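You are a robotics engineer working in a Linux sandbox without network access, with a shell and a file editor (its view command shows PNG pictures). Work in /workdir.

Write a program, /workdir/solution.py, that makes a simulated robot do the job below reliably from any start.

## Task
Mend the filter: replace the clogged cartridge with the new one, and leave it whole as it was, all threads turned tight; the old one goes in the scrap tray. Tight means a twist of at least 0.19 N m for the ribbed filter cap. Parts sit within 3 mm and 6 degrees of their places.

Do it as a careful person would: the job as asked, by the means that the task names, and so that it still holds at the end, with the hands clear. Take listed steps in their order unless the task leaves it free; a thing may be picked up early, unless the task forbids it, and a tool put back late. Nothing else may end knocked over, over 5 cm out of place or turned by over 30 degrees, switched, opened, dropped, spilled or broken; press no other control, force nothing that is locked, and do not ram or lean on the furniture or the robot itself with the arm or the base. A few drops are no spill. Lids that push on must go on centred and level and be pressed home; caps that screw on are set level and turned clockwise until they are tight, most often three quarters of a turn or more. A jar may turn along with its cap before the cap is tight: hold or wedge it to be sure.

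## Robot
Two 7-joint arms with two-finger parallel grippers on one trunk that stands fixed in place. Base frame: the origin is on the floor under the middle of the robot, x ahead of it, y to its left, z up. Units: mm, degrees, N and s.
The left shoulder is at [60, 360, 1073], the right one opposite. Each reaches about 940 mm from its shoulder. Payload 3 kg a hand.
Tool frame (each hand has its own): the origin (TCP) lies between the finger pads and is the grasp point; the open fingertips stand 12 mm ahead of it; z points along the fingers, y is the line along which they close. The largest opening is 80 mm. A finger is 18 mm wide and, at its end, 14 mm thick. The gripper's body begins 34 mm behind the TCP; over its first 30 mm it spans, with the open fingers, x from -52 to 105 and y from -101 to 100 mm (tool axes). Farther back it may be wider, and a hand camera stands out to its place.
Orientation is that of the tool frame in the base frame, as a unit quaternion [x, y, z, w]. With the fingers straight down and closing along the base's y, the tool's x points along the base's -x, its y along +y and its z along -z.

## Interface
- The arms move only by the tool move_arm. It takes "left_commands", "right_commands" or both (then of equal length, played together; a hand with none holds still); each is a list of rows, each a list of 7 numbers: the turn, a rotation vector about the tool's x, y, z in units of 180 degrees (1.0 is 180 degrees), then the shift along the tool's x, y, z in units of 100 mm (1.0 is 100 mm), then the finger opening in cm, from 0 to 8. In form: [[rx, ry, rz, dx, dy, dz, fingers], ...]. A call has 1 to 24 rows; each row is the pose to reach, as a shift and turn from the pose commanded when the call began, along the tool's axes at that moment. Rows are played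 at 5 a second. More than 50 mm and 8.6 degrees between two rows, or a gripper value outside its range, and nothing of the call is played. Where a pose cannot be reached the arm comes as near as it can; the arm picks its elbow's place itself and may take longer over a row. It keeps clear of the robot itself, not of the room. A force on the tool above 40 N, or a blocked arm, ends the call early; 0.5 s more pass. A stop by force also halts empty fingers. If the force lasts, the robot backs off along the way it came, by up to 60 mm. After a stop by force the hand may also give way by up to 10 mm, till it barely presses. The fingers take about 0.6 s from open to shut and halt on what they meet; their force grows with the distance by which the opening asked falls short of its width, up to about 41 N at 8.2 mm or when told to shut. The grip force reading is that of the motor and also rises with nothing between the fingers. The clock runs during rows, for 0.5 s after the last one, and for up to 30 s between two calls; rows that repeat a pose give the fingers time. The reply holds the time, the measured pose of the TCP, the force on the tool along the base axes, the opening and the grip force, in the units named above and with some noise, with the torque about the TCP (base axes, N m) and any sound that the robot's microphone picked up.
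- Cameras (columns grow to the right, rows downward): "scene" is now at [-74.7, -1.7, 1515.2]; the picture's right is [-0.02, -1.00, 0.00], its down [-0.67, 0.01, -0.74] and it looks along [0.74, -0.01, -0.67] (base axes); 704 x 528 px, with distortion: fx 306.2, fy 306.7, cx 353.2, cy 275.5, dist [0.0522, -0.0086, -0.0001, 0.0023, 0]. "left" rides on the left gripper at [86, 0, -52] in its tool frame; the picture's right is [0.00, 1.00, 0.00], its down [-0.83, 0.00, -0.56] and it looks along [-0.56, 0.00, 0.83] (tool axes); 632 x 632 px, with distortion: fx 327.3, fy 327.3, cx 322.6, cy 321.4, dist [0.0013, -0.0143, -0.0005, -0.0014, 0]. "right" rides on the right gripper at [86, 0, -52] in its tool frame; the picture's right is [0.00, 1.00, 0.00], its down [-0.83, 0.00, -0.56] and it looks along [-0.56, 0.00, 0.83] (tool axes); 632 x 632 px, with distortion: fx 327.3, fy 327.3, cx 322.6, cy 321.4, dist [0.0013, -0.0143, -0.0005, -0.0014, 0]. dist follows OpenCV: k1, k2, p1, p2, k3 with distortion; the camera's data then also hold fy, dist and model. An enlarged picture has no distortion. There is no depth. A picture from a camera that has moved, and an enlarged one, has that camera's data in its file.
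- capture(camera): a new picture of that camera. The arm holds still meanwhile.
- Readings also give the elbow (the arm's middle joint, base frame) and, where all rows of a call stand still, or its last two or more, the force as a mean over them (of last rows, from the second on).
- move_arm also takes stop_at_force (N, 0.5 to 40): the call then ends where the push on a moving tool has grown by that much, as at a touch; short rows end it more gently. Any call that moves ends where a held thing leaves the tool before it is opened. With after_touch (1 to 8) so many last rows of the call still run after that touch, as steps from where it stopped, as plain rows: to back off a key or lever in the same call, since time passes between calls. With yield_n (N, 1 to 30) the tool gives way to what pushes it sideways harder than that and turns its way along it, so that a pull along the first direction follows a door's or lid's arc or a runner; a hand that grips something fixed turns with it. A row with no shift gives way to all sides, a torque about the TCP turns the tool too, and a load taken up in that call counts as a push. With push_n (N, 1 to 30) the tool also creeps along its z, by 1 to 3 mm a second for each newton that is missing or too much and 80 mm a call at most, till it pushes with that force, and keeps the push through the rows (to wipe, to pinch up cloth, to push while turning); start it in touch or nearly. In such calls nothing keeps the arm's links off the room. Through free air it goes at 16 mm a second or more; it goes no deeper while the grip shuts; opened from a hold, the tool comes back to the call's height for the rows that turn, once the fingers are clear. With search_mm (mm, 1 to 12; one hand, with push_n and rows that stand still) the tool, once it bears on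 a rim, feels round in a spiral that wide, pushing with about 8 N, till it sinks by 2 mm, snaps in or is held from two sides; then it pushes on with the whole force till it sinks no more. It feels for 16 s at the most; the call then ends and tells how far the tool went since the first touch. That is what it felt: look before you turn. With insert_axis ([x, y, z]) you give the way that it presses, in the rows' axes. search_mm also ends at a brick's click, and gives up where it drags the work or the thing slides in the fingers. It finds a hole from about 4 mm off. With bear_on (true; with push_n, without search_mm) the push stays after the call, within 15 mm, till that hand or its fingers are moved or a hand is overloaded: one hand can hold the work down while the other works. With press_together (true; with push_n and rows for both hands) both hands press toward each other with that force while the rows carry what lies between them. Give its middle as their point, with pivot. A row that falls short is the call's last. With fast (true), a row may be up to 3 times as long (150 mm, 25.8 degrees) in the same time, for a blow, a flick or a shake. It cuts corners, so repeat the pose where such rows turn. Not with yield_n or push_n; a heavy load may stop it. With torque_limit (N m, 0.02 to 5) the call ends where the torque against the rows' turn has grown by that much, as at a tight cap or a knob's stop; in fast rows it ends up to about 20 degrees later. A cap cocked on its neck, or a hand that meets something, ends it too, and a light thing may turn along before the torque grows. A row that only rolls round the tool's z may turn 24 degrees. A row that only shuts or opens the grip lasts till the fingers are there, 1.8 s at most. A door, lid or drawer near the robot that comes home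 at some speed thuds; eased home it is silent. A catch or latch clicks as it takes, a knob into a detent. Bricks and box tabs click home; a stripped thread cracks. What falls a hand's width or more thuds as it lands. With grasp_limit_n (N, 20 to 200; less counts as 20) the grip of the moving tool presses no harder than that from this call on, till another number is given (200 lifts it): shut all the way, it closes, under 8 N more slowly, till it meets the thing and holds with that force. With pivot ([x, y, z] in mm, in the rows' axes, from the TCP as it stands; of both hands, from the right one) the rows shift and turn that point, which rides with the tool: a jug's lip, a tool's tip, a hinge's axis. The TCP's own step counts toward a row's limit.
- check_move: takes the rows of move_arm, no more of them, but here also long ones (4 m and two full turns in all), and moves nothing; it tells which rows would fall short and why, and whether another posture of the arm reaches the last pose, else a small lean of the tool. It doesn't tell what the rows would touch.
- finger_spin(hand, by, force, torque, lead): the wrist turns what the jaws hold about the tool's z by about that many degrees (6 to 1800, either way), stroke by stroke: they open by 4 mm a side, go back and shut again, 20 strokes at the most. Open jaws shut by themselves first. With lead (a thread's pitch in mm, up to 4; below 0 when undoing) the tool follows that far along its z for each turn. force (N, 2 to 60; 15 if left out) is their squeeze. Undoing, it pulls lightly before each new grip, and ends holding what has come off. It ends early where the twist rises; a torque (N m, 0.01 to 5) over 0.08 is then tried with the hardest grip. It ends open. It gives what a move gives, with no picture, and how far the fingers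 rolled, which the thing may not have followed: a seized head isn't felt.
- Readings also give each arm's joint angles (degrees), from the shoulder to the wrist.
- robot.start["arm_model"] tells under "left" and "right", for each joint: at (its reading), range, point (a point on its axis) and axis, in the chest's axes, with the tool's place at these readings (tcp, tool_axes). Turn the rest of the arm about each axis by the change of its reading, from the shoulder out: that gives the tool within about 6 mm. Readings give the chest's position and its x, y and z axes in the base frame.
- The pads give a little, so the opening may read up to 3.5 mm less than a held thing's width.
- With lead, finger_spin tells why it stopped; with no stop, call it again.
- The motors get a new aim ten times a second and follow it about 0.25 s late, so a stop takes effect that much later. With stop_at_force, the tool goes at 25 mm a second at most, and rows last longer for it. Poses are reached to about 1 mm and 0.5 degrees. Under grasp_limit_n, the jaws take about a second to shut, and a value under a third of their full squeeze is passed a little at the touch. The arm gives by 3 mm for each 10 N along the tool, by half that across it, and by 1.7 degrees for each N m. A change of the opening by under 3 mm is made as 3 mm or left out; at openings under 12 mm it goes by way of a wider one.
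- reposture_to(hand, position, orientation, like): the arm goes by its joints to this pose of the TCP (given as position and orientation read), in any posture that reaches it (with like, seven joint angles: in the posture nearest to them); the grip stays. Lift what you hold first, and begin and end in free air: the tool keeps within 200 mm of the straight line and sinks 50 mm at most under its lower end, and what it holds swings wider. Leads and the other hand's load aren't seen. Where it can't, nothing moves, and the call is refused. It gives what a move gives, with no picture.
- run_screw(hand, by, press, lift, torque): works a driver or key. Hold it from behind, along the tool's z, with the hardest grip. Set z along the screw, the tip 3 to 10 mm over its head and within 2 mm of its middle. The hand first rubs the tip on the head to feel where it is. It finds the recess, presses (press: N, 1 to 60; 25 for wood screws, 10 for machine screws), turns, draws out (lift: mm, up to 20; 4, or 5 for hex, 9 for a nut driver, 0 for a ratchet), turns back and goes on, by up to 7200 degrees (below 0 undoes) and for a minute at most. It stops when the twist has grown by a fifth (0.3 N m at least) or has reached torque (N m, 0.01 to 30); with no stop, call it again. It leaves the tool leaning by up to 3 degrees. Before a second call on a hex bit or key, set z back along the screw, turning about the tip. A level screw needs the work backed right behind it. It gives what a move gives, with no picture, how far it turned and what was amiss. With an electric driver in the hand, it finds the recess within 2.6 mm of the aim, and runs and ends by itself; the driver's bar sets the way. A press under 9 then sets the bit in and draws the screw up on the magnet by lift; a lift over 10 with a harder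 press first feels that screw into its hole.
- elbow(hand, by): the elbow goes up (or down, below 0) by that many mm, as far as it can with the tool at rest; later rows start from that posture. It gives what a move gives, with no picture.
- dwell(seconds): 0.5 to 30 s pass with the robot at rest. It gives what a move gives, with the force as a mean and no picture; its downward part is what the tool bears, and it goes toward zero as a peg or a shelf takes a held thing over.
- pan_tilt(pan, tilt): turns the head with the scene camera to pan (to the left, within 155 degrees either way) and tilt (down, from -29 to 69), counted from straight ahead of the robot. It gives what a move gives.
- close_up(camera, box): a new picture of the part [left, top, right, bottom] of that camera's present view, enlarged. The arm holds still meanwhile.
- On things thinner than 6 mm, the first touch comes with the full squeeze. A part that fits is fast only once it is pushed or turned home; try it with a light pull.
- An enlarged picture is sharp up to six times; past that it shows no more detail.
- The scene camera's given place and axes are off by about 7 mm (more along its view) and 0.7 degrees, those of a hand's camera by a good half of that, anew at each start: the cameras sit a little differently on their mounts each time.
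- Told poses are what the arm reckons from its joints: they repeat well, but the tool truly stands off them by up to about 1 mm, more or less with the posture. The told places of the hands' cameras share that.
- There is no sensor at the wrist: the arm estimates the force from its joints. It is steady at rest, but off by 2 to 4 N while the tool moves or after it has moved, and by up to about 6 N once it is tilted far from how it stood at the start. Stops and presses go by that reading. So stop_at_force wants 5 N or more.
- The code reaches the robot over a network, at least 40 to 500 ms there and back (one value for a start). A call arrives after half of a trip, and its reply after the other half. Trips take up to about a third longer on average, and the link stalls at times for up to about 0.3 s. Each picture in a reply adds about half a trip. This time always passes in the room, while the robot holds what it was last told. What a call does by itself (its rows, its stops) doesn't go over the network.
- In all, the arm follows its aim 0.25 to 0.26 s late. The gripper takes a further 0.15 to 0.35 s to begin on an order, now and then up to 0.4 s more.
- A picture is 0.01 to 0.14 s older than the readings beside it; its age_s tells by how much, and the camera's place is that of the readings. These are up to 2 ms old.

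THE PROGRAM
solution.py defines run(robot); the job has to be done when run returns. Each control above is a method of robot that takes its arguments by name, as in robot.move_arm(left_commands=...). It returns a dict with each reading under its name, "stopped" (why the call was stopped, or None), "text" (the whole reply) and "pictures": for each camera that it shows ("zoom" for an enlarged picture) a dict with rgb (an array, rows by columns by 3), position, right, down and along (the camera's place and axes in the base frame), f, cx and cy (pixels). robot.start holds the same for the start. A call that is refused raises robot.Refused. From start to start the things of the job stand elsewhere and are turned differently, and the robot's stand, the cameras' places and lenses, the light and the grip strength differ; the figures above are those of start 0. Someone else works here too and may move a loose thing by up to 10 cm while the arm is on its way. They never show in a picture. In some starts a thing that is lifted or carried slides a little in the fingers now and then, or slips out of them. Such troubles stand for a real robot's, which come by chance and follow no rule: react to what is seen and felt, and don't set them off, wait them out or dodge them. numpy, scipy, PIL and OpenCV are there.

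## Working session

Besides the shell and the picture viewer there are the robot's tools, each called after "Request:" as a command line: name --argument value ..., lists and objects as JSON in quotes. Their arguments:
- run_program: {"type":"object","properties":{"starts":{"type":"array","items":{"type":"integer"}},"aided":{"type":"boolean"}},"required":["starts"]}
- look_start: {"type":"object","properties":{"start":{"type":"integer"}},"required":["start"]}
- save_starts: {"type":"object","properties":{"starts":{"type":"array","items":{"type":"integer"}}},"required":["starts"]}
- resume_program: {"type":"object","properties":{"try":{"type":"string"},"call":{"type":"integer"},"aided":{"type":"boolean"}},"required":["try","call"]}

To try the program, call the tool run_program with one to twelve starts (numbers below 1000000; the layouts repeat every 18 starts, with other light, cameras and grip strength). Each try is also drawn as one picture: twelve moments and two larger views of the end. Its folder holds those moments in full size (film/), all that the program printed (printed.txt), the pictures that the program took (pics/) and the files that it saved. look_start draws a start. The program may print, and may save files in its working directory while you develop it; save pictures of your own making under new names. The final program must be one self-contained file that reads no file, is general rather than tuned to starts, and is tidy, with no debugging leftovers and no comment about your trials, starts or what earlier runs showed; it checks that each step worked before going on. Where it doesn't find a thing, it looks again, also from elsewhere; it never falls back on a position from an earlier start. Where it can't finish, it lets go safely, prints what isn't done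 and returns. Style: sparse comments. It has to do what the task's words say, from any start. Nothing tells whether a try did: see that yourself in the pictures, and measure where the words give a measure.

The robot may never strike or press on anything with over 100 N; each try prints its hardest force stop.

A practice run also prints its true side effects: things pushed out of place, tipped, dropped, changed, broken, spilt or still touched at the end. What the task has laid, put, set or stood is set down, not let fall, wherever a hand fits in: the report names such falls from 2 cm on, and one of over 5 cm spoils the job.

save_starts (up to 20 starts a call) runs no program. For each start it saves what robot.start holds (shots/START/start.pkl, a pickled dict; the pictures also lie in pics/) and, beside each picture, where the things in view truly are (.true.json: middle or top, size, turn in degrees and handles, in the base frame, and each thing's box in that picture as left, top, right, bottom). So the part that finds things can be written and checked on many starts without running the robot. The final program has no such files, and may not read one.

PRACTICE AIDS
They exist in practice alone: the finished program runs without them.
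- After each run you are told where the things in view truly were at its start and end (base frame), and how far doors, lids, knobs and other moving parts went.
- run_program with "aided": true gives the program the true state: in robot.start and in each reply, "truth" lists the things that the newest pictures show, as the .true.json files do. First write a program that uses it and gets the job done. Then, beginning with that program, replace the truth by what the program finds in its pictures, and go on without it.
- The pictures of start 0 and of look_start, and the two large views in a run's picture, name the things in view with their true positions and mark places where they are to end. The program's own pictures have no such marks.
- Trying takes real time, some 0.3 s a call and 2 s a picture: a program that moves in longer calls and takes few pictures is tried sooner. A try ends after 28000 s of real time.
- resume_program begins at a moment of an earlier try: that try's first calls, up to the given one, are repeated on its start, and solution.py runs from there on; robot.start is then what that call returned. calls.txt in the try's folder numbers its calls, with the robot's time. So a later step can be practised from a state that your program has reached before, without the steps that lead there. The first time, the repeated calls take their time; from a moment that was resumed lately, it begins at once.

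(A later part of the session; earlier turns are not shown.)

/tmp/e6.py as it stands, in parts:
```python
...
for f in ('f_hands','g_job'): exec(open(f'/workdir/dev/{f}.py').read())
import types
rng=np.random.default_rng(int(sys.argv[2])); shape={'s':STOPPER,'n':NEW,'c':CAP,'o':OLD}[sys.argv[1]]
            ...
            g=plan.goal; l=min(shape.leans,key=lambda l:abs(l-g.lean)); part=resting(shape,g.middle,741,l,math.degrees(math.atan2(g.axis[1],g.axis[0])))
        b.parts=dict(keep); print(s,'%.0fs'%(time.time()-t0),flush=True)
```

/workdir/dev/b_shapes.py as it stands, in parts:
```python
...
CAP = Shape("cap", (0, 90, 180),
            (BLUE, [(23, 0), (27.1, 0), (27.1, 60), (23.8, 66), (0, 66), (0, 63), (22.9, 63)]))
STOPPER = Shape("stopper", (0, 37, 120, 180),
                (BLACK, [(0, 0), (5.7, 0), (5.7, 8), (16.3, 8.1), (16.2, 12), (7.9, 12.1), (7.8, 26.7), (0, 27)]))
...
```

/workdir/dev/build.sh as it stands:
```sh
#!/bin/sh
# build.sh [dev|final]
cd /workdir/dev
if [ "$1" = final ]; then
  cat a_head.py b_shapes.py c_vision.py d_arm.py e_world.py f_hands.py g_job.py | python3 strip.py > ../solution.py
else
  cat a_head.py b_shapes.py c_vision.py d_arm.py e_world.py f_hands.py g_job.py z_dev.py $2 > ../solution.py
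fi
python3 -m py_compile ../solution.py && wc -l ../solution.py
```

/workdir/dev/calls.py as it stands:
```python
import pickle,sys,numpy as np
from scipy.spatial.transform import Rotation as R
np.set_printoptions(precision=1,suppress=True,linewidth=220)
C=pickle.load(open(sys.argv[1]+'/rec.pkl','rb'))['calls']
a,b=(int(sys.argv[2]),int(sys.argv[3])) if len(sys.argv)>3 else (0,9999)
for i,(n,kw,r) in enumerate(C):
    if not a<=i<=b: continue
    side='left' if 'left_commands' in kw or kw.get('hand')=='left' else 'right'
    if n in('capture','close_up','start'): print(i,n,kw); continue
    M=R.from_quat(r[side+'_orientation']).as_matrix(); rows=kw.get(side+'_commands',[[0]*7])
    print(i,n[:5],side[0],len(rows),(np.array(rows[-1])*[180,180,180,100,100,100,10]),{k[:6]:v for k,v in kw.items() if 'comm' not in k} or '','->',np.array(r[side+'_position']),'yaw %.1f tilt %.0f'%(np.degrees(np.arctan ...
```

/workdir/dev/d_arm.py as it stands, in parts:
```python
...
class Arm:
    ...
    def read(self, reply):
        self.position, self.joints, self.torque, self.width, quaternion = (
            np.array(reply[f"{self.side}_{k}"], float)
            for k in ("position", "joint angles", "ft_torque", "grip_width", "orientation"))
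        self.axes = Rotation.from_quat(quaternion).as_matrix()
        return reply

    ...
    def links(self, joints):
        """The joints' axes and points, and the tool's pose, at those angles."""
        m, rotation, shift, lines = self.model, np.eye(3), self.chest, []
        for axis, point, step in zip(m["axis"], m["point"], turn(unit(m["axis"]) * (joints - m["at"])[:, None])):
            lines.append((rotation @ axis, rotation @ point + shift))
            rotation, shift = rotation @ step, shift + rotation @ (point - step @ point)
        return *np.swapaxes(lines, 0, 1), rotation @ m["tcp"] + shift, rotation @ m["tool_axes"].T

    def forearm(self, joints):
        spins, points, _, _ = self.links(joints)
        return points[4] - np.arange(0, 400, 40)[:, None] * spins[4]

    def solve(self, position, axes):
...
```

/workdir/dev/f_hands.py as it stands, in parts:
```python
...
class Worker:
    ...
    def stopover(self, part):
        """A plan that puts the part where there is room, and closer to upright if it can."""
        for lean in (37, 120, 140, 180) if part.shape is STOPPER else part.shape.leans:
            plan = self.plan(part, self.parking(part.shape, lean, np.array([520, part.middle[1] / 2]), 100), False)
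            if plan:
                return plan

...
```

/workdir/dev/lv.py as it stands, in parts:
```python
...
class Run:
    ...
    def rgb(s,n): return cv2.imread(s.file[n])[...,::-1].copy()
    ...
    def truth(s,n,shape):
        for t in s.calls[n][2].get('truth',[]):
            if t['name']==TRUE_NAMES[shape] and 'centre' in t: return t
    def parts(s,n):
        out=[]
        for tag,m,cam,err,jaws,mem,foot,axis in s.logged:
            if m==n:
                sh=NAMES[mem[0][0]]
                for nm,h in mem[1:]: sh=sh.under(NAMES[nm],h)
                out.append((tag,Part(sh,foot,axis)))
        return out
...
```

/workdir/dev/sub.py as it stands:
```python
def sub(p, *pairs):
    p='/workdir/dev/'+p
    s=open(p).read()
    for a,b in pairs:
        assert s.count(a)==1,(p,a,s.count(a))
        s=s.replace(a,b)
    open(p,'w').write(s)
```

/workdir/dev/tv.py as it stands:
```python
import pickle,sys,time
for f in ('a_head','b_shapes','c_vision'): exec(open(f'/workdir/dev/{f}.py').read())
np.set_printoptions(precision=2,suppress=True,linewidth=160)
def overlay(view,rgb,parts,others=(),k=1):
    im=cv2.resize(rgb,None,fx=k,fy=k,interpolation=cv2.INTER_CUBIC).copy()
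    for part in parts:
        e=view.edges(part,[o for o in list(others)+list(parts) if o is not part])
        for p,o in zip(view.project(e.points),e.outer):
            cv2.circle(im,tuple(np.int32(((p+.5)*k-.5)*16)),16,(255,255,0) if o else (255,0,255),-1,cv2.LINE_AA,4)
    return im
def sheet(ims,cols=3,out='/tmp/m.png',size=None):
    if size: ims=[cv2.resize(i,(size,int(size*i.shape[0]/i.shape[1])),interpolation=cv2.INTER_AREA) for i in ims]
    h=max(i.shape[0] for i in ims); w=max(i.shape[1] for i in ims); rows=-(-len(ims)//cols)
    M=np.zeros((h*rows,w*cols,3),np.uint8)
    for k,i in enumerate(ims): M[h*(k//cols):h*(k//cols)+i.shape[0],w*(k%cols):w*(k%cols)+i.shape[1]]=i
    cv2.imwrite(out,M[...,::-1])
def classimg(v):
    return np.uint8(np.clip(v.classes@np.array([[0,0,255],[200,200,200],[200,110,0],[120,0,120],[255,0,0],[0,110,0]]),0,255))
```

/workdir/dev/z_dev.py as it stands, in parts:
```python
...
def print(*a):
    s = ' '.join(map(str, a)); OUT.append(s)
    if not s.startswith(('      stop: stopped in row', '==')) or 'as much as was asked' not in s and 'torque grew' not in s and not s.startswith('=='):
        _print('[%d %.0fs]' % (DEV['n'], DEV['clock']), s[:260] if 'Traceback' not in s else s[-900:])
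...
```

```bash
cd /workdir && python3 dev/calls.py runs/020_start113 638 648 x | cut -c1-200; python3 - <<'E'
exec(open('/workdir/dev/lv.py').read())
r=Run('/workdir/runs/020_start113')
for n in range(636,650): print(n,r.calls[n][2].get('clock'),r.calls[n][2].get('heard'),r.truth(n,STOPPER))
print(r.parts(638)[-1][1].axis, Rotation.from_quat(r.calls[641][2]['left_orientation']).as_matrix().T)
E
```

```text
638 capture {'camera': 'left'}
639 move_ l 4 [ 0.1 -0.1  0.1 -3.3 -0.2  3.8  0. ]  -> [787.6 362.4 776. ] yaw 135.1 tilt 40 w 32.0 F [1.0, 0.7, 0.5] Tz -0.03  
640 move_ l 6 [ 0.   0.   0.  -8.7 -0.  10.5  0. ] {'stop_a': 7} -> [787.8 362.1 762.3] yaw 135.0 tilt 39 w 32.0 F [1.5, 0.3, 0.0] Tz 0.19  
641 move_ l 14 [ 0.   0.   0.  -8.9 -0.  10.8  0. ] {'stop_a': 6} -> [787.8 362.6 755.3] yaw 135.0 tilt 39 w 32.0 F [0.3, 0.2, 0.1] Tz 0.31  stopped in row 10 (left hand):
642 move_ l 2 [ 0.  0.  0.  0.  0.  0. 54.]  -> [787.9 362.5 755.3] yaw 135.0 tilt 39 w 53.8 F [0.3, 0.2, 0.1] Tz 0.3  
643 move_ l 7 [  0.    0.    0.   31.7   0.  -38.7  54. ]  -> [787.2 362.7 805. ] yaw 135.0 tilt 39 w 53.8 F [0.6, 1.7, -1.0] Tz -0.16  
644 move_ l 24 [-18.  -13.5 105.1  24.2   0.1 -26.6  54. ]  -> [788.2 361.7 841.1] yaw 27.9 tilt 20 w 53.8 F [-0.8, -0.7, 0.8] Tz 0.02  
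645 move_ l 24 [ -7.9  21.1 105.1  -3.9 -13.6 -33.1  54. ]  -> [790.2 360.6 876.9] yaw -77.0 tilt 1 w 53.8 F [-0.7, -0.4, 0.1] Tz -0.08  
646 move_ l 4 [ 0.3  0.4  2.7 -0.2 -0.1 -0.9 54. ]  -> [789.8 360.4 877.8] yaw -80.2 tilt 1 w 53.8 F [-0.6, -0.5, -0.3] Tz 0.02  
647 capture {'camera': 'left'}
648 move_ l 18 [   0.     0.   -80.     3.  -131.5 -242.    54. ]  -> [ 659.2  340.9 1120.2] yaw 0.1 tilt 0 w 53.8 F [-0.1, -0.9, -0.1] Tz -0.09  
636 None None {'name': 'cartridge stopper', 'centre': [790.0, 359.0, 883.0], 'size': [33.0, 33.0, 27.0], 'yaw': 17.0, 'tilt': 60, 'foot_top_z': [856.0, 910.0]}
637 1336.1 None {'name': 'cartridge stopper', 'centre': [790.0, 360.0, 784.0], 'size': [33.0, 33.0, 27.0], 'yaw': 17.0, 'tilt': 60, 'foot_top_z': [757.0, 811.0]}
638 None None {'name': 'cartridge stopper', 'centre': [790.0, 360.0, 784.0], 'size': [33.0, 33.0, 27.0], 'yaw': 17.0, 'tilt': 60, 'foot_top_z': [757.0, 811.0]}
639 1338.0 None {'name': 'cartridge stopper', 'centre': [790.0, 360.0, 778.0], 'size': [33.0, 33.0, 27.0], 'yaw': 17.0, 'tilt': 60, 'foot_top_z': [751.0, 805.0]}
640 1339.8 None {'name': 'cartridge stopper', 'centre': [790.0, 360.0, 764.0], 'size': [33.0, 33.0, 27.0], 'yaw': 17.0, 'tilt': 61, 'foot_top_z': [737.0, 791.0]}
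641 1342.5 None {'name': 'cartridge stopper', 'centre': [790.0, 360.0, 757.0], 'size': [33.0, 33.0, 27.0], 'yaw': 17.0, 'tilt': 61, 'foot_top_z': [730.0, 784.0]}
642 1343.9 None {'name': 'cartridge stopper', 'centre': [766.0, 379.0, 754.0], 'size': [33.0, 33.0, 27.0], 'yaw': -3.0, 'tilt': 35, 'foot_top_z': [730.0, 778.0]}
643 1346.0 None {'name': 'cartridge stopper', 'centre': [754.0, 386.0, 754.0], 'size': [33.0, 33.0, 27.0], 'yaw': -3.0, 'tilt': 35, 'foot_top_z': [730.0, 778.0]}
644 1351.4 None {'name': 'cartridge stopper', 'centre': [724.0, 404.0, 754.0], 'size': [33.0, 33.0, 27.0], 'yaw': -3.0, 'tilt': 35, 'foot_top_z': [730.0, 778.0]}
645 1356.9 None {'name': 'cartridge stopper', 'centre': [693.0, 422.0, 754.0], 'size': [33.0, 33.0, 27.0], 'yaw': -3.0, 'tilt': 35, 'foot_top_z': [730.0, 778.0]}
646 1358.3 None {'name': 'cartridge stopper', 'centre': [685.0, 427.0, 754.0], 'size': [33.0, 33.0, 27.0], 'yaw': -3.0, 'tilt': 35, 'foot_top_z': [730.0, 777.0]}
647 None None {'name': 'cartridge stopper', 'centre': [685.0, 428.0, 754.0], 'size': [33.0, 33.0, 27.0], 'yaw': -3.0, 'tilt': 35, 'foot_top_z': [730.0, 778.0]}
648 1363.6 None {'name': 'cartridge stopper', 'centre': [656.0, 445.0, 754.0], 'size': [33.0, 33.0, 27.0], 'yaw': -3.0, 'tilt': 35, 'foot_top_z': [730.0, 777.0]}
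649 1364.9 None {'name': 'cartridge stopper', 'centre': [649.0, 449.0, 754.0], 'size': [33.0, 33.0, 27.0], 'yaw': -3.0, 'tilt': 35, 'foot_top_z': [730.0, 778.0]}
[ 0.61 -0.61  0.5 ] [[ 0.55 -0.55  0.63]
 [-0.71 -0.71  0.  ]
 [ 0.45 -0.45 -0.77]]
```

```bash
cd /workdir/dev && sed -i 's/for lean in (37, 120, 140, 180) if/for lean in (37, 60, 120, 140, 180) if/' f_hands.py && sed 's#^import types#import types\nWorker.reaches=lambda s,arm,p,a: arm.solve(p,a) is not None#' /tmp/e6.py > /tmp/e7.py; (timeout 550 python3 /tmp/e6.py s 1 > /tmp/s1.txt 2>&1 &); timeout 500 python3 /tmp/e7.py c 1 > /tmp/c0.txt 2>&1; timeout 400 python3 /tmp/e7.py s 1 > /tmp/s0.txt 2>&1; wc -l /tmp/[cs][01].txt; grep -c NONE /tmp/[cs][01].txt; grep NONE /tmp/[cs][01].txt | cut -c1-150
```

```text
   32 /tmp/c0.txt
   32 /tmp/c1.txt
   32 /tmp/s0.txt
   33 /tmp/s1.txt
  129 total
/tmp/c0.txt:2
/tmp/c1.txt:6
/tmp/s0.txt:3
/tmp/s1.txt:16
/tmp/c0.txt:start104 [773  59 768] lean 90 tray 0 dbody 118 dold 271: NONE 0s
/tmp/c0.txt:start104 [645 143 768] lean 90 tray 0 dbody 91 dold 171: NONE 0s
/tmp/c1.txt:start100 [812 329 768] lean 90 tray 0 dbody 312 dold 139: move old cartridge NONE 1s
/tmp/c1.txt:start100 [640 339 778] lean 180 tray 1 dbody 328 dold 43: move old cartridge NONE 3s
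/tmp/c1.txt:start104 [773  59 768] lean 90 tray 0 dbody 118 dold 271: NONE 0s
/tmp/c1.txt:start104 [674 174 774] lean 180 tray 0 dbody 124 dold 137: move old cartridge NONE 3s
/tmp/c1.txt:start104 [667 183 774] lean 180 tray 0 dbody 131 dold 129: move old cartridge NONE 3s
/tmp/c1.txt:start104 [645 143 768] lean 90 tray 0 dbody 91 dold 171: NONE 0s
/tmp/s0.txt:start104 [643 246 758] lean 180 tray 1 dbody 194 dold 72: move old cartridge NONE 39s
/tmp/s0.txt:start104 [652 189 755] lean 37 tray 0 dbody 137 dold 125: move old cartridge NONE 6s
/tmp/s0.txt:start104 [773  59 754] lean 120 tray 0 dbody 118 dold 271: NONE 2sgrep: /tmp/s1.txt: binary file matches
```

```bash
cd /workdir/dev && pkill -f e6.py; sed 's#^import types#import types\nRE=[]\ndef _re(s,arm,p,a):\n    q=arm.solve(p,a)\n    if q is None: return False\n    F=arm.forearm(q); c=s.bench.clearance(F)\n    if c<=82 and len(RE)<400: RE.append((arm.side,p.round(),a[:,2].round(2),F[np.argmin([s.bench.clearance(f[None]) for f in F])].round(),round(c),q.round()))\n    return c>82\nWorker.reaches=_re#; s#b.parts=dict(keep); print#b.parts=dict(keep); "NONE" in s and print(b.sides,*RE[::max(1,len(RE)//4)],sep="\\n"); RE.clear(); print#; s#for d in \[.*#for d in ["019_start100"]:#' /tmp/e6.py > /tmp/e8.py; timeout 300 python3 /tmp/e8.py c 1 | cut -c1-220
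```

```text
start100 [762 185 774] lean 180 tray 0 dbody 161 dold 195: via 89 (skew 0 r slant 140 tilts 40 50) DIRECT right slant 39 tilt 49 0s
start100 [688 159 774] lean 180 tray 0 dbody 142 dold 203: via 89 (skew 0 r slant 140 tilts 40 50) DIRECT right slant 39 tilt 49 0s
start100 [510 273 768] lean 90 tray 0 dbody 336 dold 189: DIRECT right slant 59 tilt 30 0s
[-625.  665.]
('left', array([829., 334., 768.]), array([-0.,  0., -1.]), array([1033.,  327.,  765.]), 15, array([ 2., 65., -0., 61.,  0., 54., 16.]))
('left', array([677., 362., 842.]), array([ 0.,  0., -1.]), array([808., 363., 763.]), 7, array([ -0.,  30.,   0., 112.,  -0.,  37.,  75.]))
('left', array([677., 362., 843.]), array([-0.04, -0.17, -0.98]), array([828., 387., 775.]), 25, array([  -2.,   31.,   -0.,  110.,   14.,   43., -118.]))
('left', array([ 610., -150.,  840.]), array([ 0.17, -0.3 , -0.94]), array([ 674., -215.,  740.]), 3, array([ 39.,  45.,   4.,  93.,   8.,  23., -26.]))
start100 [812 329 768] lean 90 tray 0 dbody 312 dold 139: move old cartridge NONE 1s
start100 [612 184 768] lean 90 tray 0 dbody 201 dold 189: DIRECT right slant 59 tilt 29 0s
start100 [701 147 774] lean 180 tray 0 dbody 127 dold 216: via 180 (skew 0 r slant 150 tilts 29 29) via 89 (skew 0 r slant 109 tilts 70 19) DIRECT right slant 39 tilt 49 1s
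start100 [715 135 774] lean 180 tray 0 dbody 111 dold 230: via 89 (skew 0 r slant 119 tilts 60 29) DIRECT right slant 70 tilt 19 0s
[-625.  665.]
('left', array([640., 340., 795.]), array([ 0.32,  0.56, -0.77]), array([709., 277., 675.]), -62, array([  8.,  32.,  -1., 120., -77.,  37., -45.]))
('left', array([ 610., -150.,  840.]), array([-0.09, -0.33, -0.94]), array([ 749., -230.,  794.]), 57, array([ 37.,  49.,   4.,  82.,  23.,  43., -82.]))
('left', array([640., 340., 795.]), array([-0.5 ,  0.  , -0.87]), array([917., 334., 759.]), 22, array([ 2., 45., -0., 91.,  1., 74.,  1.]))
('left', array([640., 340., 795.]), array([ 0.17,  0.04, -0.98]), array([666., 346., 656.]), -81, array([  -0.,   30.,    1.,  126.,  -14.,   14., -151.]))
start100 [640 339 778] lean 180 tray 1 dbody 328 dold 43: move old cartridge NONE 4s
```

```bash
cd /workdir/dev && python3 - <<'E'
exec(open('sub.py').read())
sub('d_arm.py',
('''        spins, points, _, _ = self.links(joints)
        return points[4] - np.arange(0, 400, 40)[:, None] * spins[4]
''','''        return np.linspace(*self.links(joints)[1][3:5], 10)
'''))
E
(timeout 550 python3 /tmp/e6.py s 1 > /tmp/s1.txt 2>&1 &); timeout 500 python3 /tmp/e6.py c 1 > /tmp/c1.txt 2>&1; timeout 300 python3 /tmp/e6.py n 1 > /tmp/n1.txt 2>&1; while pgrep -f "e6.py s" >/dev/null; do sleep 3; done; wc -l /tmp/[csn]1.txt; grep -a NONE /tmp/[csn]1.txt | cut -c1-150; grep -ac DIRECT /tmp/[csn]1.txt
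```

```text
   32 /tmp/c1.txt
   32 /tmp/n1.txt
   32 /tmp/s1.txt
   96 total
/tmp/c1.txt:start104 [773  59 768] lean 90 tray 0 dbody 118 dold 271: NONE 0s
/tmp/c1.txt:start104 [645 143 768] lean 90 tray 0 dbody 91 dold 171: NONE 0s
/tmp/n1.txt:start100 [561 367 757] lean 90 tray 0 dbody 384 dold 116: move old cartridge NONE 1s
/tmp/n1.txt:start100 [757 126 757] lean 90 tray 0 dbody 102 dold 248: NONE 0s
/tmp/n1.txt:start102 [762 164 757] lean 90 tray 0 dbody 337 dold 148: move old cartridge NONE 1s
/tmp/n1.txt:start104 [645 143 757] lean 90 tray 0 dbody 91 dold 171: NONE 0s
/tmp/n1.txt:start104 [760 -26 757] lean 90 tray 0 dbody 131 dold 350: move cap NONE 1s
/tmp/n1.txt:start104 [569  22 757] lean 90 tray 0 dbody 91 dold 308: NONE 0s
/tmp/n1.txt:start104 [598   0 757] lean 90 tray 0 dbody 77 dold 321: move cap NONE 1s
/tmp/s1.txt:start104 [643 246 758] lean 180 tray 1 dbody 194 dold 72: move old cartridge NONE 23s
/tmp/s1.txt:start104 [652 189 755] lean 37 tray 0 dbody 137 dold 125: move old cartridge NONE 3s
/tmp/s1.txt:start104 [773  59 754] lean 120 tray 0 dbody 118 dold 271: NONE 1s
/tmp/c1.txt:30
/tmp/n1.txt:25
/tmp/s1.txt:28
```

```bash
cd /workdir && dev/build.sh dev
```

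```text
1482 ../solution.py
```

Request:
run_program --starts '[200,201,202,203,204,205,206,207,208,209,210,211]' --aided true

```text
start 200: the program ran to its end; ended at 541 s after 260 calls; force stops 0; side effects: none; picture: runs/021_start200/film.png
truly, at the start (base frame, mm): washer filter body middle [676.0, -34.0, 802.0], turned -95.0 degrees; cartridge middle [772.0, -208.0, 794.0], turned 131.0 degrees; ribbed filter cap middle [676.0, -34.0, 882.0], turned -95.0 degrees; clogged cartridge middle [676.0, -34.0, 837.0], turned -95.0 degrees; scrap tray top [720.0, 210.0, 744.0], turned -90.0 degrees; scrap tray middle [720.0, 210.0, 757.0], turned -90.0 degrees
truly, at the end (base frame, mm): washer filter body middle [676.0, -34.0, 802.0], turned -95.0 degrees; cartridge middle [676.0, -33.0, 837.0], turned 161.0 degrees; ribbed filter cap middle [676.0, -34.0, 882.0], turned -96.0 degrees; clogged cartridge middle [721.0, 217.0, 798.0], turned -77.0 degrees; scrap tray top [720.0, 210.0, 744.0], turned -90.0 degrees
[260 541s] The filter is mended.
[260 541s] cpu 21 clock 540.7 MB 401

start 201: the program ran to its end; ended at 572 s after 263 calls; force stops 0; side effects: none; picture: runs/021_start201/film.png
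truly, at the start (base frame, mm): washer filter body middle [759.0, -148.0, 802.0], turned -152.0 degrees; cartridge middle [719.0, -304.0, 794.0], turned 58.0 degrees; ribbed filter cap middle [759.0, -148.0, 882.0], turned -152.0 degrees; clogged cartridge middle [759.0, -148.0, 837.0], turned -152.0 degrees; scrap tray top [720.0, 260.0, 744.0], turned -90.0 degrees; scrap tray middle [720.0, 260.0, 757.0], turned -90.0 degrees
truly, at the end (base frame, mm): washer filter body middle [759.0, -149.0, 802.0], turned -152.0 degrees; cartridge middle [759.0, -149.0, 837.0], turned 69.0 degrees; ribbed filter cap middle [759.0, -149.0, 882.0], turned -98.0 degrees; clogged cartridge middle [715.0, 261.0, 798.0], turned -133.0 degrees; scrap tray top [720.0, 260.0, 744.0], turned -90.0 degrees
[263 572s] The filter is mended.
[263 572s] cpu 21 clock 571.7 MB 398

start 202: the program ran to its end; ended at 624 s after 265 calls; force stops 0; side effects: none; picture: runs/021_start202/film.png
truly, at the start (base frame, mm): washer filter body middle [751.0, 17.0, 802.0], turned -137.0 degrees; cartridge middle [592.0, -7.0, 794.0], turned -3.0 degrees; ribbed filter cap middle [751.0, 17.0, 882.0], turned -137.0 degrees; clogged cartridge middle [751.0, 17.0, 837.0], turned -137.0 degrees; scrap tray top [720.0, 310.0, 744.0], turned -90.0 degrees; scrap tray middle [720.0, 310.0, 757.0], turned -90.0 degrees
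truly, at the end (base frame, mm): washer filter body middle [751.0, 17.0, 802.0], turned -137.0 degrees; cartridge middle [751.0, 17.0, 837.0], turned -2.0 degrees; ribbed filter cap middle [751.0, 17.0, 882.0], turned -136.0 degrees; clogged cartridge middle [720.0, 315.0, 798.0], turned -115.0 degrees; scrap tray top [720.0, 310.0, 744.0], turned -90.0 degrees
[265 624s] The filter is mended.
[265 624s] cpu 21 clock 623.6 MB 401

start 203: the program ran to its end; ended at 583 s after 265 calls; force stops 0; side effects: none; picture: runs/021_start203/film.png
truly, at the start (base frame, mm): washer filter body middle [643.0, -162.0, 802.0], turned -126.0 degrees; cartridge middle [483.0, -85.0, 794.0], turned 154.0 degrees; ribbed filter cap middle [643.0, -162.0, 882.0], turned -126.0 degrees; clogged cartridge middle [643.0, -162.0, 837.0], turned -126.0 degrees; scrap tray top [570.0, 210.0, 744.0], turned -90.0 degrees; scrap tray middle [570.0, 210.0, 757.0], turned -90.0 degrees
truly, at the end (base frame, mm): washer filter body middle [643.0, -161.0, 802.0], turned -126.0 degrees; cartridge middle [643.0, -161.0, 837.0], turned 145.0 degrees; ribbed filter cap middle [643.0, -161.0, 882.0], turned -129.0 degrees; clogged cartridge middle [579.0, 218.0, 798.0], turned -106.0 degrees; scrap tray top [570.0, 210.0, 744.0], turned -90.0 degrees; scrap tray middle [570.0, 210.0, 757.0], turned -90.0 degrees
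[265 583s] The filter is mended.
[265 583s] cpu 21 clock 583.1 MB 401

start 204: the program ran to its end; ended at 569 s after 266 calls; force stops 0; side effects: none; picture: runs/021_start204/film.png
truly, at the start (base frame, mm): washer filter body middle [713.0, -41.0, 802.0], turned -80.0 degrees; cartridge middle [652.0, -262.0, 794.0], turned -171.0 degrees; ribbed filter cap middle [713.0, -41.0, 882.0], turned -80.0 degrees; clogged cartridge middle [713.0, -41.0, 837.0], turned -80.0 degrees; scrap tray top [720.0, 210.0, 744.0], turned -90.0 degrees; scrap tray middle [720.0, 210.0, 757.0], turned -90.0 degrees
truly, at the end (base frame, mm): washer filter body middle [713.0, -41.0, 802.0], turned -80.0 degrees; cartridge middle [714.0, -41.0, 837.0], turned -155.0 degrees; ribbed filter cap middle [713.0, -41.0, 882.0], turned -93.0 degrees; clogged cartridge middle [725.0, 220.0, 798.0], turned -63.0 degrees; scrap tray top [720.0, 210.0, 744.0], turned -90.0 degrees
[266 569s] The filter is mended.
[266 569s] cpu 20 clock 569.1 MB 397

start 205: the program ran to its end; ended at 596 s after 265 calls; force stops 0; side effects: none; picture: runs/021_start205/film.png
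truly, at the start (base frame, mm): washer filter body middle [560.0, -1.0, 802.0], turned -71.0 degrees; cartridge middle [658.0, -366.0, 794.0], turned 113.0 degrees; ribbed filter cap middle [560.0, -1.0, 882.0], turned -71.0 degrees; clogged cartridge middle [560.0, -1.0, 837.0], turned -71.0 degrees; scrap tray top [570.0, 310.0, 744.0], turned -90.0 degrees; scrap tray middle [570.0, 310.0, 757.0], turned -90.0 degrees
truly, at the end (base frame, mm): washer filter body middle [559.0, 0.0, 802.0], turned -71.0 degrees; cartridge middle [559.0, 0.0, 837.0], turned 152.0 degrees; ribbed filter cap middle [559.0, 0.0, 882.0], turned -77.0 degrees; clogged cartridge middle [577.0, 316.0, 798.0], turned -33.0 degrees; scrap tray top [570.0, 310.0, 744.0], turned -90.0 degrees; scrap tray middle [570.0, 310.0, 757.0], turned -90.0 degrees
[265 596s] The filter is mended.
[265 596s] cpu 20 clock 596.1 MB 401

start 206: the program ran to its end; ended at 829 s after 323 calls; force stops 0; side effects: none; picture: runs/021_start206/film.png
truly, at the start (base frame, mm): washer filter body middle [657.0, -13.0, 802.0], turned -88.0 degrees; cartridge middle [680.0, -210.0, 794.0], turned 5.0 degrees; ribbed filter cap middle [657.0, -13.0, 882.0], turned -88.0 degrees; clogged cartridge middle [657.0, -13.0, 837.0], turned -88.0 degrees; scrap tray top [620.0, 210.0, 744.0], turned -90.0 degrees; scrap tray middle [620.0, 210.0, 757.0], turned -90.0 degrees
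truly, at the end (base frame, mm): washer filter body middle [657.0, -13.0, 802.0], turned -88.0 degrees; cartridge middle [657.0, -12.0, 837.0], turned 27.0 degrees; ribbed filter cap middle [657.0, -13.0, 882.0], turned -105.0 degrees; clogged cartridge middle [615.0, 217.0, 798.0], turned -73.0 degrees; scrap tray top [620.0, 210.0, 744.0], turned -90.0 degrees; scrap tray middle [620.0, 210.0, 757.0], turned -90.0 degrees
[111 286s] extra {'right hand out of reach, approached as far as the arm can': 'row 19 (row 19: the arm is stretched; short by 6.0 mm and 0.0 degrees)'}
[111 286s] Trouble: the right arm fell short.
[112 287s] extra {'right hand out of reach, approached as far as the arm can': 'row 2 (row 2: the arm is stretched; short by 15.0 mm and 0.0 degrees)'}
[112 287s] Trouble: the right arm fell short.
[231 590s] Trouble: the cap has moved.
[323 829s] The filter is mended.
[323 829s] cpu 27 clock 829.0 MB 398

start 207: the program ran to its end; ended at 600 s after 266 calls; force stops 0; side effects: none; picture: runs/021_start207/film.png
truly, at the start (base frame, mm): washer filter body middle [807.0, -108.0, 802.0], turned -63.0 degrees; cartridge middle [664.0, -138.0, 794.0], turned 28.0 degrees; ribbed filter cap middle [807.0, -108.0, 882.0], turned -63.0 degrees; clogged cartridge middle [807.0, -108.0, 837.0], turned -63.0 degrees; scrap tray top [770.0, 360.0, 744.0], turned -90.0 degrees; scrap tray middle [770.0, 360.0, 757.0], turned -90.0 degrees
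truly, at the end (base frame, mm): washer filter body middle [807.0, -108.0, 802.0], turned -63.0 degrees; cartridge middle [807.0, -108.0, 837.0], turned 17.0 degrees; ribbed filter cap middle [807.0, -108.0, 882.0], turned -56.0 degrees; clogged cartridge middle [771.0, 363.0, 798.0], turned -29.0 degrees; scrap tray top [770.0, 360.0, 744.0], turned -90.0 degrees
[266 599s] The filter is mended.
[266 599s] cpu 22 clock 599.4 MB 397

start 208: the program ran to its end; ended at 715 s after 335 calls; force stops 3, the hardest at 47 N; side effects: none; picture: runs/021_start208/film.png
truly, at the start (base frame, mm): washer filter body middle [738.0, 26.0, 802.0], turned -122.0 degrees; cartridge middle [886.0, -87.0, 794.0], turned -103.0 degrees; ribbed filter cap middle [738.0, 26.0, 882.0], turned -122.0 degrees; clogged cartridge middle [738.0, 26.0, 837.0], turned -122.0 degrees; scrap tray top [670.0, 360.0, 744.0], turned -90.0 degrees; scrap tray middle [670.0, 360.0, 757.0], turned -90.0 degrees
truly, at the end (base frame, mm): washer filter body middle [738.0, 26.0, 802.0], turned -122.0 degrees; cartridge middle [739.0, 27.0, 837.0], turned -81.0 degrees; cartridge stopper middle [739.0, 27.0, 896.0], turned -54.0 degrees; ribbed filter cap middle [738.0, 26.0, 882.0], turned -22.0 degrees; clogged cartridge middle [666.0, 364.0, 798.0], turned -75.0 degrees; scrap tray top [670.0, 360.0, 744.0], turned -90.0 degrees; scrap tray middle [670.0, 360.0, 757.0], turned -90.0 degrees
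[78 173s]       stop: stopped in row 8 (right hand): the held thing left the tool; the commanded pose is now the measured one
[78 173s] Trouble: the cap slipped out of the fingers.
[83 181s]       stop: stopped in row 4 (right hand): the force on the tool passed its limit at 45 N (the readings are from after the stop); the commanded pose is now the measured one
[83 181s] Trouble: the right arm was stopped.
[88 187s]       stop: stopped in row 4 (right hand): the force on the tool passed its limit at 47 N (the readings are from after the stop); the commanded pose is now the measured one
[88 187s] Trouble: the right arm was stopped.
[93 192s]       stop: stopped in row 4 (right hand): the force on the tool passed its limit at 43 N (the readings are from after the stop); the commanded pose is now the measured one
[93 192s] Trouble: the right arm was stopped.
[335 715s] The filter is mended.
[335 715s] cpu 40 clock 714.7 MB 401

start 209: the program ran to its end; ended at 658 s after 262 calls; force stops 0; side effects: none; picture: runs/021_start209/film.png
truly, at the start (base frame, mm): washer filter body middle [725.0, -40.0, 802.0], turned -174.0 degrees; cartridge middle [622.0, -254.0, 794.0], turned 5.0 degrees; ribbed filter cap middle [725.0, -40.0, 882.0], turned -174.0 degrees; clogged cartridge middle [725.0, -40.0, 837.0], turned -174.0 degrees; scrap tray top [670.0, 260.0, 744.0], turned -90.0 degrees; scrap tray middle [670.0, 260.0, 757.0], turned -90.0 degrees
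truly, at the end (base frame, mm): washer filter body middle [725.0, -40.0, 802.0], turned -174.0 degrees; cartridge middle [725.0, -40.0, 837.0], turned 21.0 degrees; ribbed filter cap middle [725.0, -40.0, 882.0], turned 111.0 degrees; clogged cartridge middle [676.0, 267.0, 798.0], turned -159.0 degrees; scrap tray top [670.0, 260.0, 744.0], turned -90.0 degrees
[262 658s] The filter is mended.
[262 658s] cpu 20 clock 657.7 MB 397

start 210: the program ran to its end; ended at 690 s after 309 calls; force stops 0; side effects: none; picture: runs/021_start210/film.png
truly, at the start (base frame, mm): washer filter body middle [689.0, -165.0, 802.0], turned -15.0 degrees; cartridge middle [515.0, -397.0, 794.0], turned -129.0 degrees; ribbed filter cap middle [689.0, -165.0, 882.0], turned -15.0 degrees; clogged cartridge middle [689.0, -165.0, 837.0], turned -15.0 degrees; scrap tray top [620.0, 210.0, 744.0], turned -90.0 degrees; scrap tray middle [620.0, 210.0, 757.0], turned -90.0 degrees
truly, at the end (base frame, mm): washer filter body middle [689.0, -165.0, 802.0], turned -15.0 degrees; cartridge middle [689.0, -165.0, 837.0], turned -103.0 degrees; ribbed filter cap middle [689.0, -165.0, 882.0], turned -16.0 degrees; clogged cartridge middle [622.0, 211.0, 798.0], turned 21.0 degrees; scrap tray top [620.0, 210.0, 744.0], turned -90.0 degrees; scrap tray middle [620.0, 210.0, 757.0], turned -90.0 degrees
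[113 257s] extra {'right hand out of reach, approached as far as the arm can': 'row 1 (row 1: the arm is stretched; short by 6.0 mm and 1.0 degrees)'}
[113 257s] Trouble: the right arm fell short.
[114 258s] extra {'right hand out of reach, approached as far as the arm can': 'row 2 (row 2: the arm is stretched; short by 15.0 mm and 0.0 degrees)'}
[114 258s] Trouble: the right arm fell short.
[309 690s] The filter is mended.
[309 690s] cpu 26 clock 690.2 MB 397

start 211: the program ran to its end; ended at 604 s after 263 calls; force stops 0; side effects: none; picture: runs/021_start211/film.png
truly, at the start (base frame, mm): washer filter body middle [686.0, 8.0, 802.0], turned -77.0 degrees; cartridge middle [647.0, -194.0, 794.0], turned -155.0 degrees; ribbed filter cap middle [686.0, 8.0, 882.0], turned -77.0 degrees; clogged cartridge middle [686.0, 8.0, 837.0], turned -77.0 degrees; scrap tray top [620.0, 310.0, 744.0], turned -90.0 degrees; scrap tray middle [620.0, 310.0, 757.0], turned -90.0 degrees
truly, at the end (base frame, mm): washer filter body middle [686.0, 8.0, 802.0], turned -77.0 degrees; cartridge middle [686.0, 8.0, 837.0], turned -141.0 degrees; ribbed filter cap middle [686.0, 8.0, 882.0], turned -104.0 degrees; clogged cartridge middle [617.0, 315.0, 798.0], turned -53.0 degrees; scrap tray top [620.0, 310.0, 744.0], turned -90.0 degrees; scrap tray middle [620.0, 310.0, 757.0], turned -90.0 degrees
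[263 604s] The filter is mended.
[263 604s] cpu 21 clock 604.1 MB 401
```

```bash
cd /workdir && python3 dev/calls.py runs/021_start208 75 100 x | cut -c1-210; sed -n 18,50p runs/021_start208/log.txt | cut -c1-160; python3 - <<'E'
exec(open('/workdir/dev/lv.py').read())
r=Run('/workdir/runs/021_start208')
for n in range(77,100): print(n,[(t and (t['centre'],t['tilt'])) for t in (r.truth(n,CAP),r.truth(n,STOPPER))])
ns=[n for n in sorted(r.file) if n>78][:4]; print(ns)
ims=[cv2.resize(r.rgb(n),(500,500)) for n in ns]
cv2.imwrite('/tmp/m.png',np.vstack([np.hstack(ims[:2]),np.hstack(ims[2:])])[...,::-1])
E
```

```text
75 move_ r 10 [  -0.    -0.  -150.    -0.    -0.    -1.2    0. ] {'torque': 0.45} -> [738.2  26.7 907.2] yaw 157.2 tilt 0 w 54.0 F [-1.0, 0.5, -0.1] Tz -0.01  
76 move_ r 5 [ 0.  0.  0. -0.  0. -4.  0.]  -> [739.3  26.7 911.4] yaw 157.0 tilt 0 w 54.0 F [-1.4, 0.3, -0.7] Tz 0.01  
77 move_ r 10 [  0.   0.   0.  -0.   0. -12.   0.] {'stop_a': 10} -> [739.3  26.4 923.5] yaw 157.0 tilt 0 w 54.0 F [-1.0, 0.9, -0.2] Tz -0.09  
78 move_ r 8 [  0.    0.    0.   -0.4  -0.2 -68.2   0. ]  -> [738.5  27.3 991.8] yaw 157.0 tilt 0 w 44.0 F [-1.0, 0.6, 0.6] Tz 0.04  stopped in row 8 (right hand):
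79 move_ r 2 [ 0.  0.  0.  0.  0.  0. 59.]  -> [738.4  27.3 991.6] yaw 157.0 tilt 0 w 58.7 F [-0.8, 0.9, 0.5] Tz 0.0  
80 move_ r 4 [ 0.  0.  0. -0. -0. -5. 59.]  -> [738.3  27.1 996.8] yaw 157.0 tilt 0 w 58.7 F [-1.4, 1.7, 0.5] Tz 0.06  
81 move_ r 12 [-0.2  0.3 47.3  0.1  0.4 30.5 59. ]  -> [738.3  27.3 966.1] yaw 109.8 tilt 0 w 58.7 F [-0.7, 1.4, 0.6] Tz 0.17  
82 capture {'camera': 'right'}
83 move_ r 4 [ 0.   0.   0.   0.1 -0.  44.8 59. ]  -> [738.9  27.9 953.1] yaw 109.8 tilt 1 w 58.9 F [-2.2, 1.7, 4.0] Tz 0.07  stopped in row 4 (right hand):
84 move_ r 2 [ 0.  0.  0.  0.  0.  0. 59.]  -> [739.   28.1 953.3] yaw 109.8 tilt 0 w 58.9 F [-2.0, 1.8, 3.8] Tz 0.04  
85 move_ r 4 [ 0.   0.   0.   0.   0.1 -7.  59. ]  -> [739.5  27.6 958.2] yaw 109.8 tilt 0 w 58.7 F [-1.3, 2.2, -0.9] Tz -0.01  
86 move_ r 4 [ 0.5 -0.1  0.1  0.6  0.8 -6.2 59. ]  -> [738.3  27.4 964. ] yaw 109.8 tilt 0 w 58.7 F [-1.5, 2.4, -0.2] Tz -0.01  
87 capture {'camera': 'right'}
88 move_ r 4 [ 0.   0.   0.   0.   0.  44.9 59. ]  -> [737.2  30.5 951.2] yaw 109.8 tilt 0 w 58.9 F [-1.5, 0.2, 5.7] Tz 0.08  stopped in row 4 (right hand):
89 move_ r 2 [ 0.  0.  0.  0.  0.  0. 59.]  -> [737.5  30.5 951.3] yaw 109.8 tilt 0 w 58.9 F [-1.5, 0.2, 5.4] Tz 0.03  
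90 move_ r 4 [ 0.  0.  0.  0.  0. -9. 59.]  -> [737.8  30.1 958. ] yaw 109.8 tilt 0 w 58.7 F [-0.1, -0.2, 0.2] Tz -0.01  
91 move_ r 4 [ 0.1 -0.1  0.1  3.6  0.  -6.1 59. ]  -> [739.1  26.7 964.9] yaw 109.8 tilt 0 w 58.7 F [-0.4, 1.2, 0.7] Tz 0.14  
92 capture {'camera': 'right'}
93 move_ r 4 [ 0.   0.   0.   0.   0.  44.9 59. ]  -> [739.   31.  949.8] yaw 109.8 tilt 0 w 58.9 F [-1.1, -0.1, 6.5] Tz 0.1  stopped in row 4 (right hand):
94 move_ r 2 [ 0.  0.  0.  0.  0.  0. 59.]  -> [739.   31.1 949.9] yaw 109.8 tilt 1 w 58.9 F [-1.5, 0.0, 6.3] Tz 0.09  
95 move_ r 4 [  0.    0.    0.   -0.1  -0.  -10.4  59. ]  -> [739.4  31.5 958.3] yaw 109.8 tilt 1 w 58.7 F [0.7, 0.0, -0.8] Tz 0.03  
96 move_ r 4 [-0.3  0.3  0.1  3.5  2.  -6.7 59. ]  -> [738.6  26.6 964.8] yaw 109.8 tilt 0 w 58.7 F [-0.6, 1.1, -1.0] Tz 0.02  
97 capture {'camera': 'right'}
98 move_ r 19 [  0.    0.   80.    0.3   0.1 -15.2  59. ]  -> [738.6  26.6 979.8] yaw 29.5 tilt 0 w 58.7 F [-1.5, 0.6, -1.1] Tz 0.04  
99 capture {'camera': 'right'}
100 move_ r 19 [ -0.1   0.  -80.1  -0.1   0.4  59.6  59. ]  -> [738.6  26.9 920.6] yaw 109.6 tilt 0 w 58.7 F [-1.2, 1.5, 0.4] Tz 0.03  
 66  147s closed  53.8
 70  156s closed  53.9
 74  164s closed  54.0
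 76  168s pull    4.2
      stop: stopped in row 8 (right hand): the held thing left the tool; the commanded pose is now the measured one
Trouble: the cap slipped out of the fingers.
 82  179s first   filter++ [739.  35. 804.] 0* err [1.2 9.2 1.7] 0* [0.32 0.29 0.18]
      stop: stopped in row 4 (right hand): the force on the tool passed its limit at 45 N (the readings are from after the stop); the commanded pose is now the 
Trouble: the right arm was stopped.
 87  185s first   filter++ [737.  59. 803.] 0* err [-0.8 32.9  1.4] 0* [0.31 0.23 0.18]
      stop: stopped in row 4 (right hand): the force on the tool passed its limit at 47 N (the readings are from after the stop); the commanded pose is now the 
Trouble: the right arm was stopped.
 92  191s first   filter++ [739.  27. 803.] 0* err [0.7 0.9 1.1] 0* [0.29 0.42 0.15]
      stop: stopped in row 4 (right hand): the force on the tool passed its limit at 43 N (the readings are from after the stop); the commanded pose is now the 
Trouble: the right arm was stopped.
 97  196s first   filter++ [738.  27. 804.] 0* err [0.4 0.7 2.1] 0* [0.44 0.22 0.16]
 99  201s study   filter++ [738.  26. 804.] 0* err [0.5 0.4 2.5] 0* [0.42 0.34]
101  206s first   filter [738.  27. 804.] 0* err [0.4 0.8 1.9] 0* [0.62]
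103  211s study   filter [738.  27. 804.] 0* err [0.5 0.6 2.3] 0* [0.57 0.45]
103  211s seated  cap [739.  26. 890.] 1* err [  9.8   9.1 -13.8] 34* [ 0.31  0.4  -0.97  0.2 ]
103  211s seated  stopper [738.  27. 898.] 0* [ 0.    0.01 -0.01 -0.  ]
103  211s seated  old car [738.  27. 839.] 0* err [-0.7 -1.4  1.8] 1* [ 0.    0.01 -0.01  0.01]
103  211s FIND_DROPPED_PARTS 
109  228s first   cap [723.   2. 773.] 180* err [  -8.9   -6.2 -131.8] 42* [0.   0.43 0.4  0.31 0.23 0.06]
      heard 111 {'heard': 'thud'}
112  234s study   cap [728.   4. 773.] 174* err [ 52.5 116.7   6.2] 90* [0.37 0.02]
119  243s sighted cap [ 675. -115.  769.] 90* err [-0.4 -2.2  2.2] 90* 0.75
121  253s first   cap [ 676. -113.  768.] 89* err [0.6 0.2 0.9] 90* [0.8  0.8  0.76 0.34 0.24]
123  258s study   cap [ 676. -113.  768.] 90* err [0.6 0.2 1.3] 90* [0.8  0.79]
129  272s first   filter [738.  27. 803.] 0* err [-0.1  0.6  0.8] 0* [0.6]
131  277s study   filter [738.  27. 803.] 0* err [-0.   0.6  0.8] 0* [0.58 0.57]
131  277s seated  stopper [725.  33. 891.] 0* err [-139.2  171.2  138. ] 120* [  0.35 -13.17   6.53  -5.8 ]
131  277s seated  old car [737.  27. 836.] 0* err [-0.6  0.3 -0.5] 0* [ 0.76 -0.92  0.88 -0.85]
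77 [([739.0, 26.0, 908.0], 0), None]
78 [([731.0, 10.0, 905.0], 39), None]
79 [([731.0, 10.0, 905.0], 39), None]
80 [([731.0, 10.0, 905.0], 39), None]
81 [([731.0, 10.0, 905.0], 39), None]
82 [([731.0, 10.0, 905.0], 39), None]
83 [([731.0, 11.0, 905.0], 38), None]
84 [([731.0, 11.0, 905.0], 38), None]
85 [([731.0, 11.0, 905.0], 38), None]
86 [([731.0, 11.0, 905.0], 38), None]
87 [([731.0, 11.0, 905.0], 38), None]
88 [([731.0, 14.0, 904.0], 36), None]
89 [([732.0, 14.0, 904.0], 36), None]
90 [([732.0, 14.0, 904.0], 35), None]
91 [([732.0, 14.0, 904.0], 35), None]
92 [([732.0, 14.0, 904.0], 35), None]
93 [([732.0, 17.0, 903.0], 32), None]
94 [([732.0, 17.0, 903.0], 32), None]
95 [([733.0, 17.0, 903.0], 32), None]
96 [([733.0, 17.0, 903.0], 32), None]
97 [([733.0, 17.0, 903.0], 32), None]
98 [([733.0, 17.0, 903.0], 32), None]
99 [([733.0, 17.0, 903.0], 32), None]
[82, 87, 92, 97]
```

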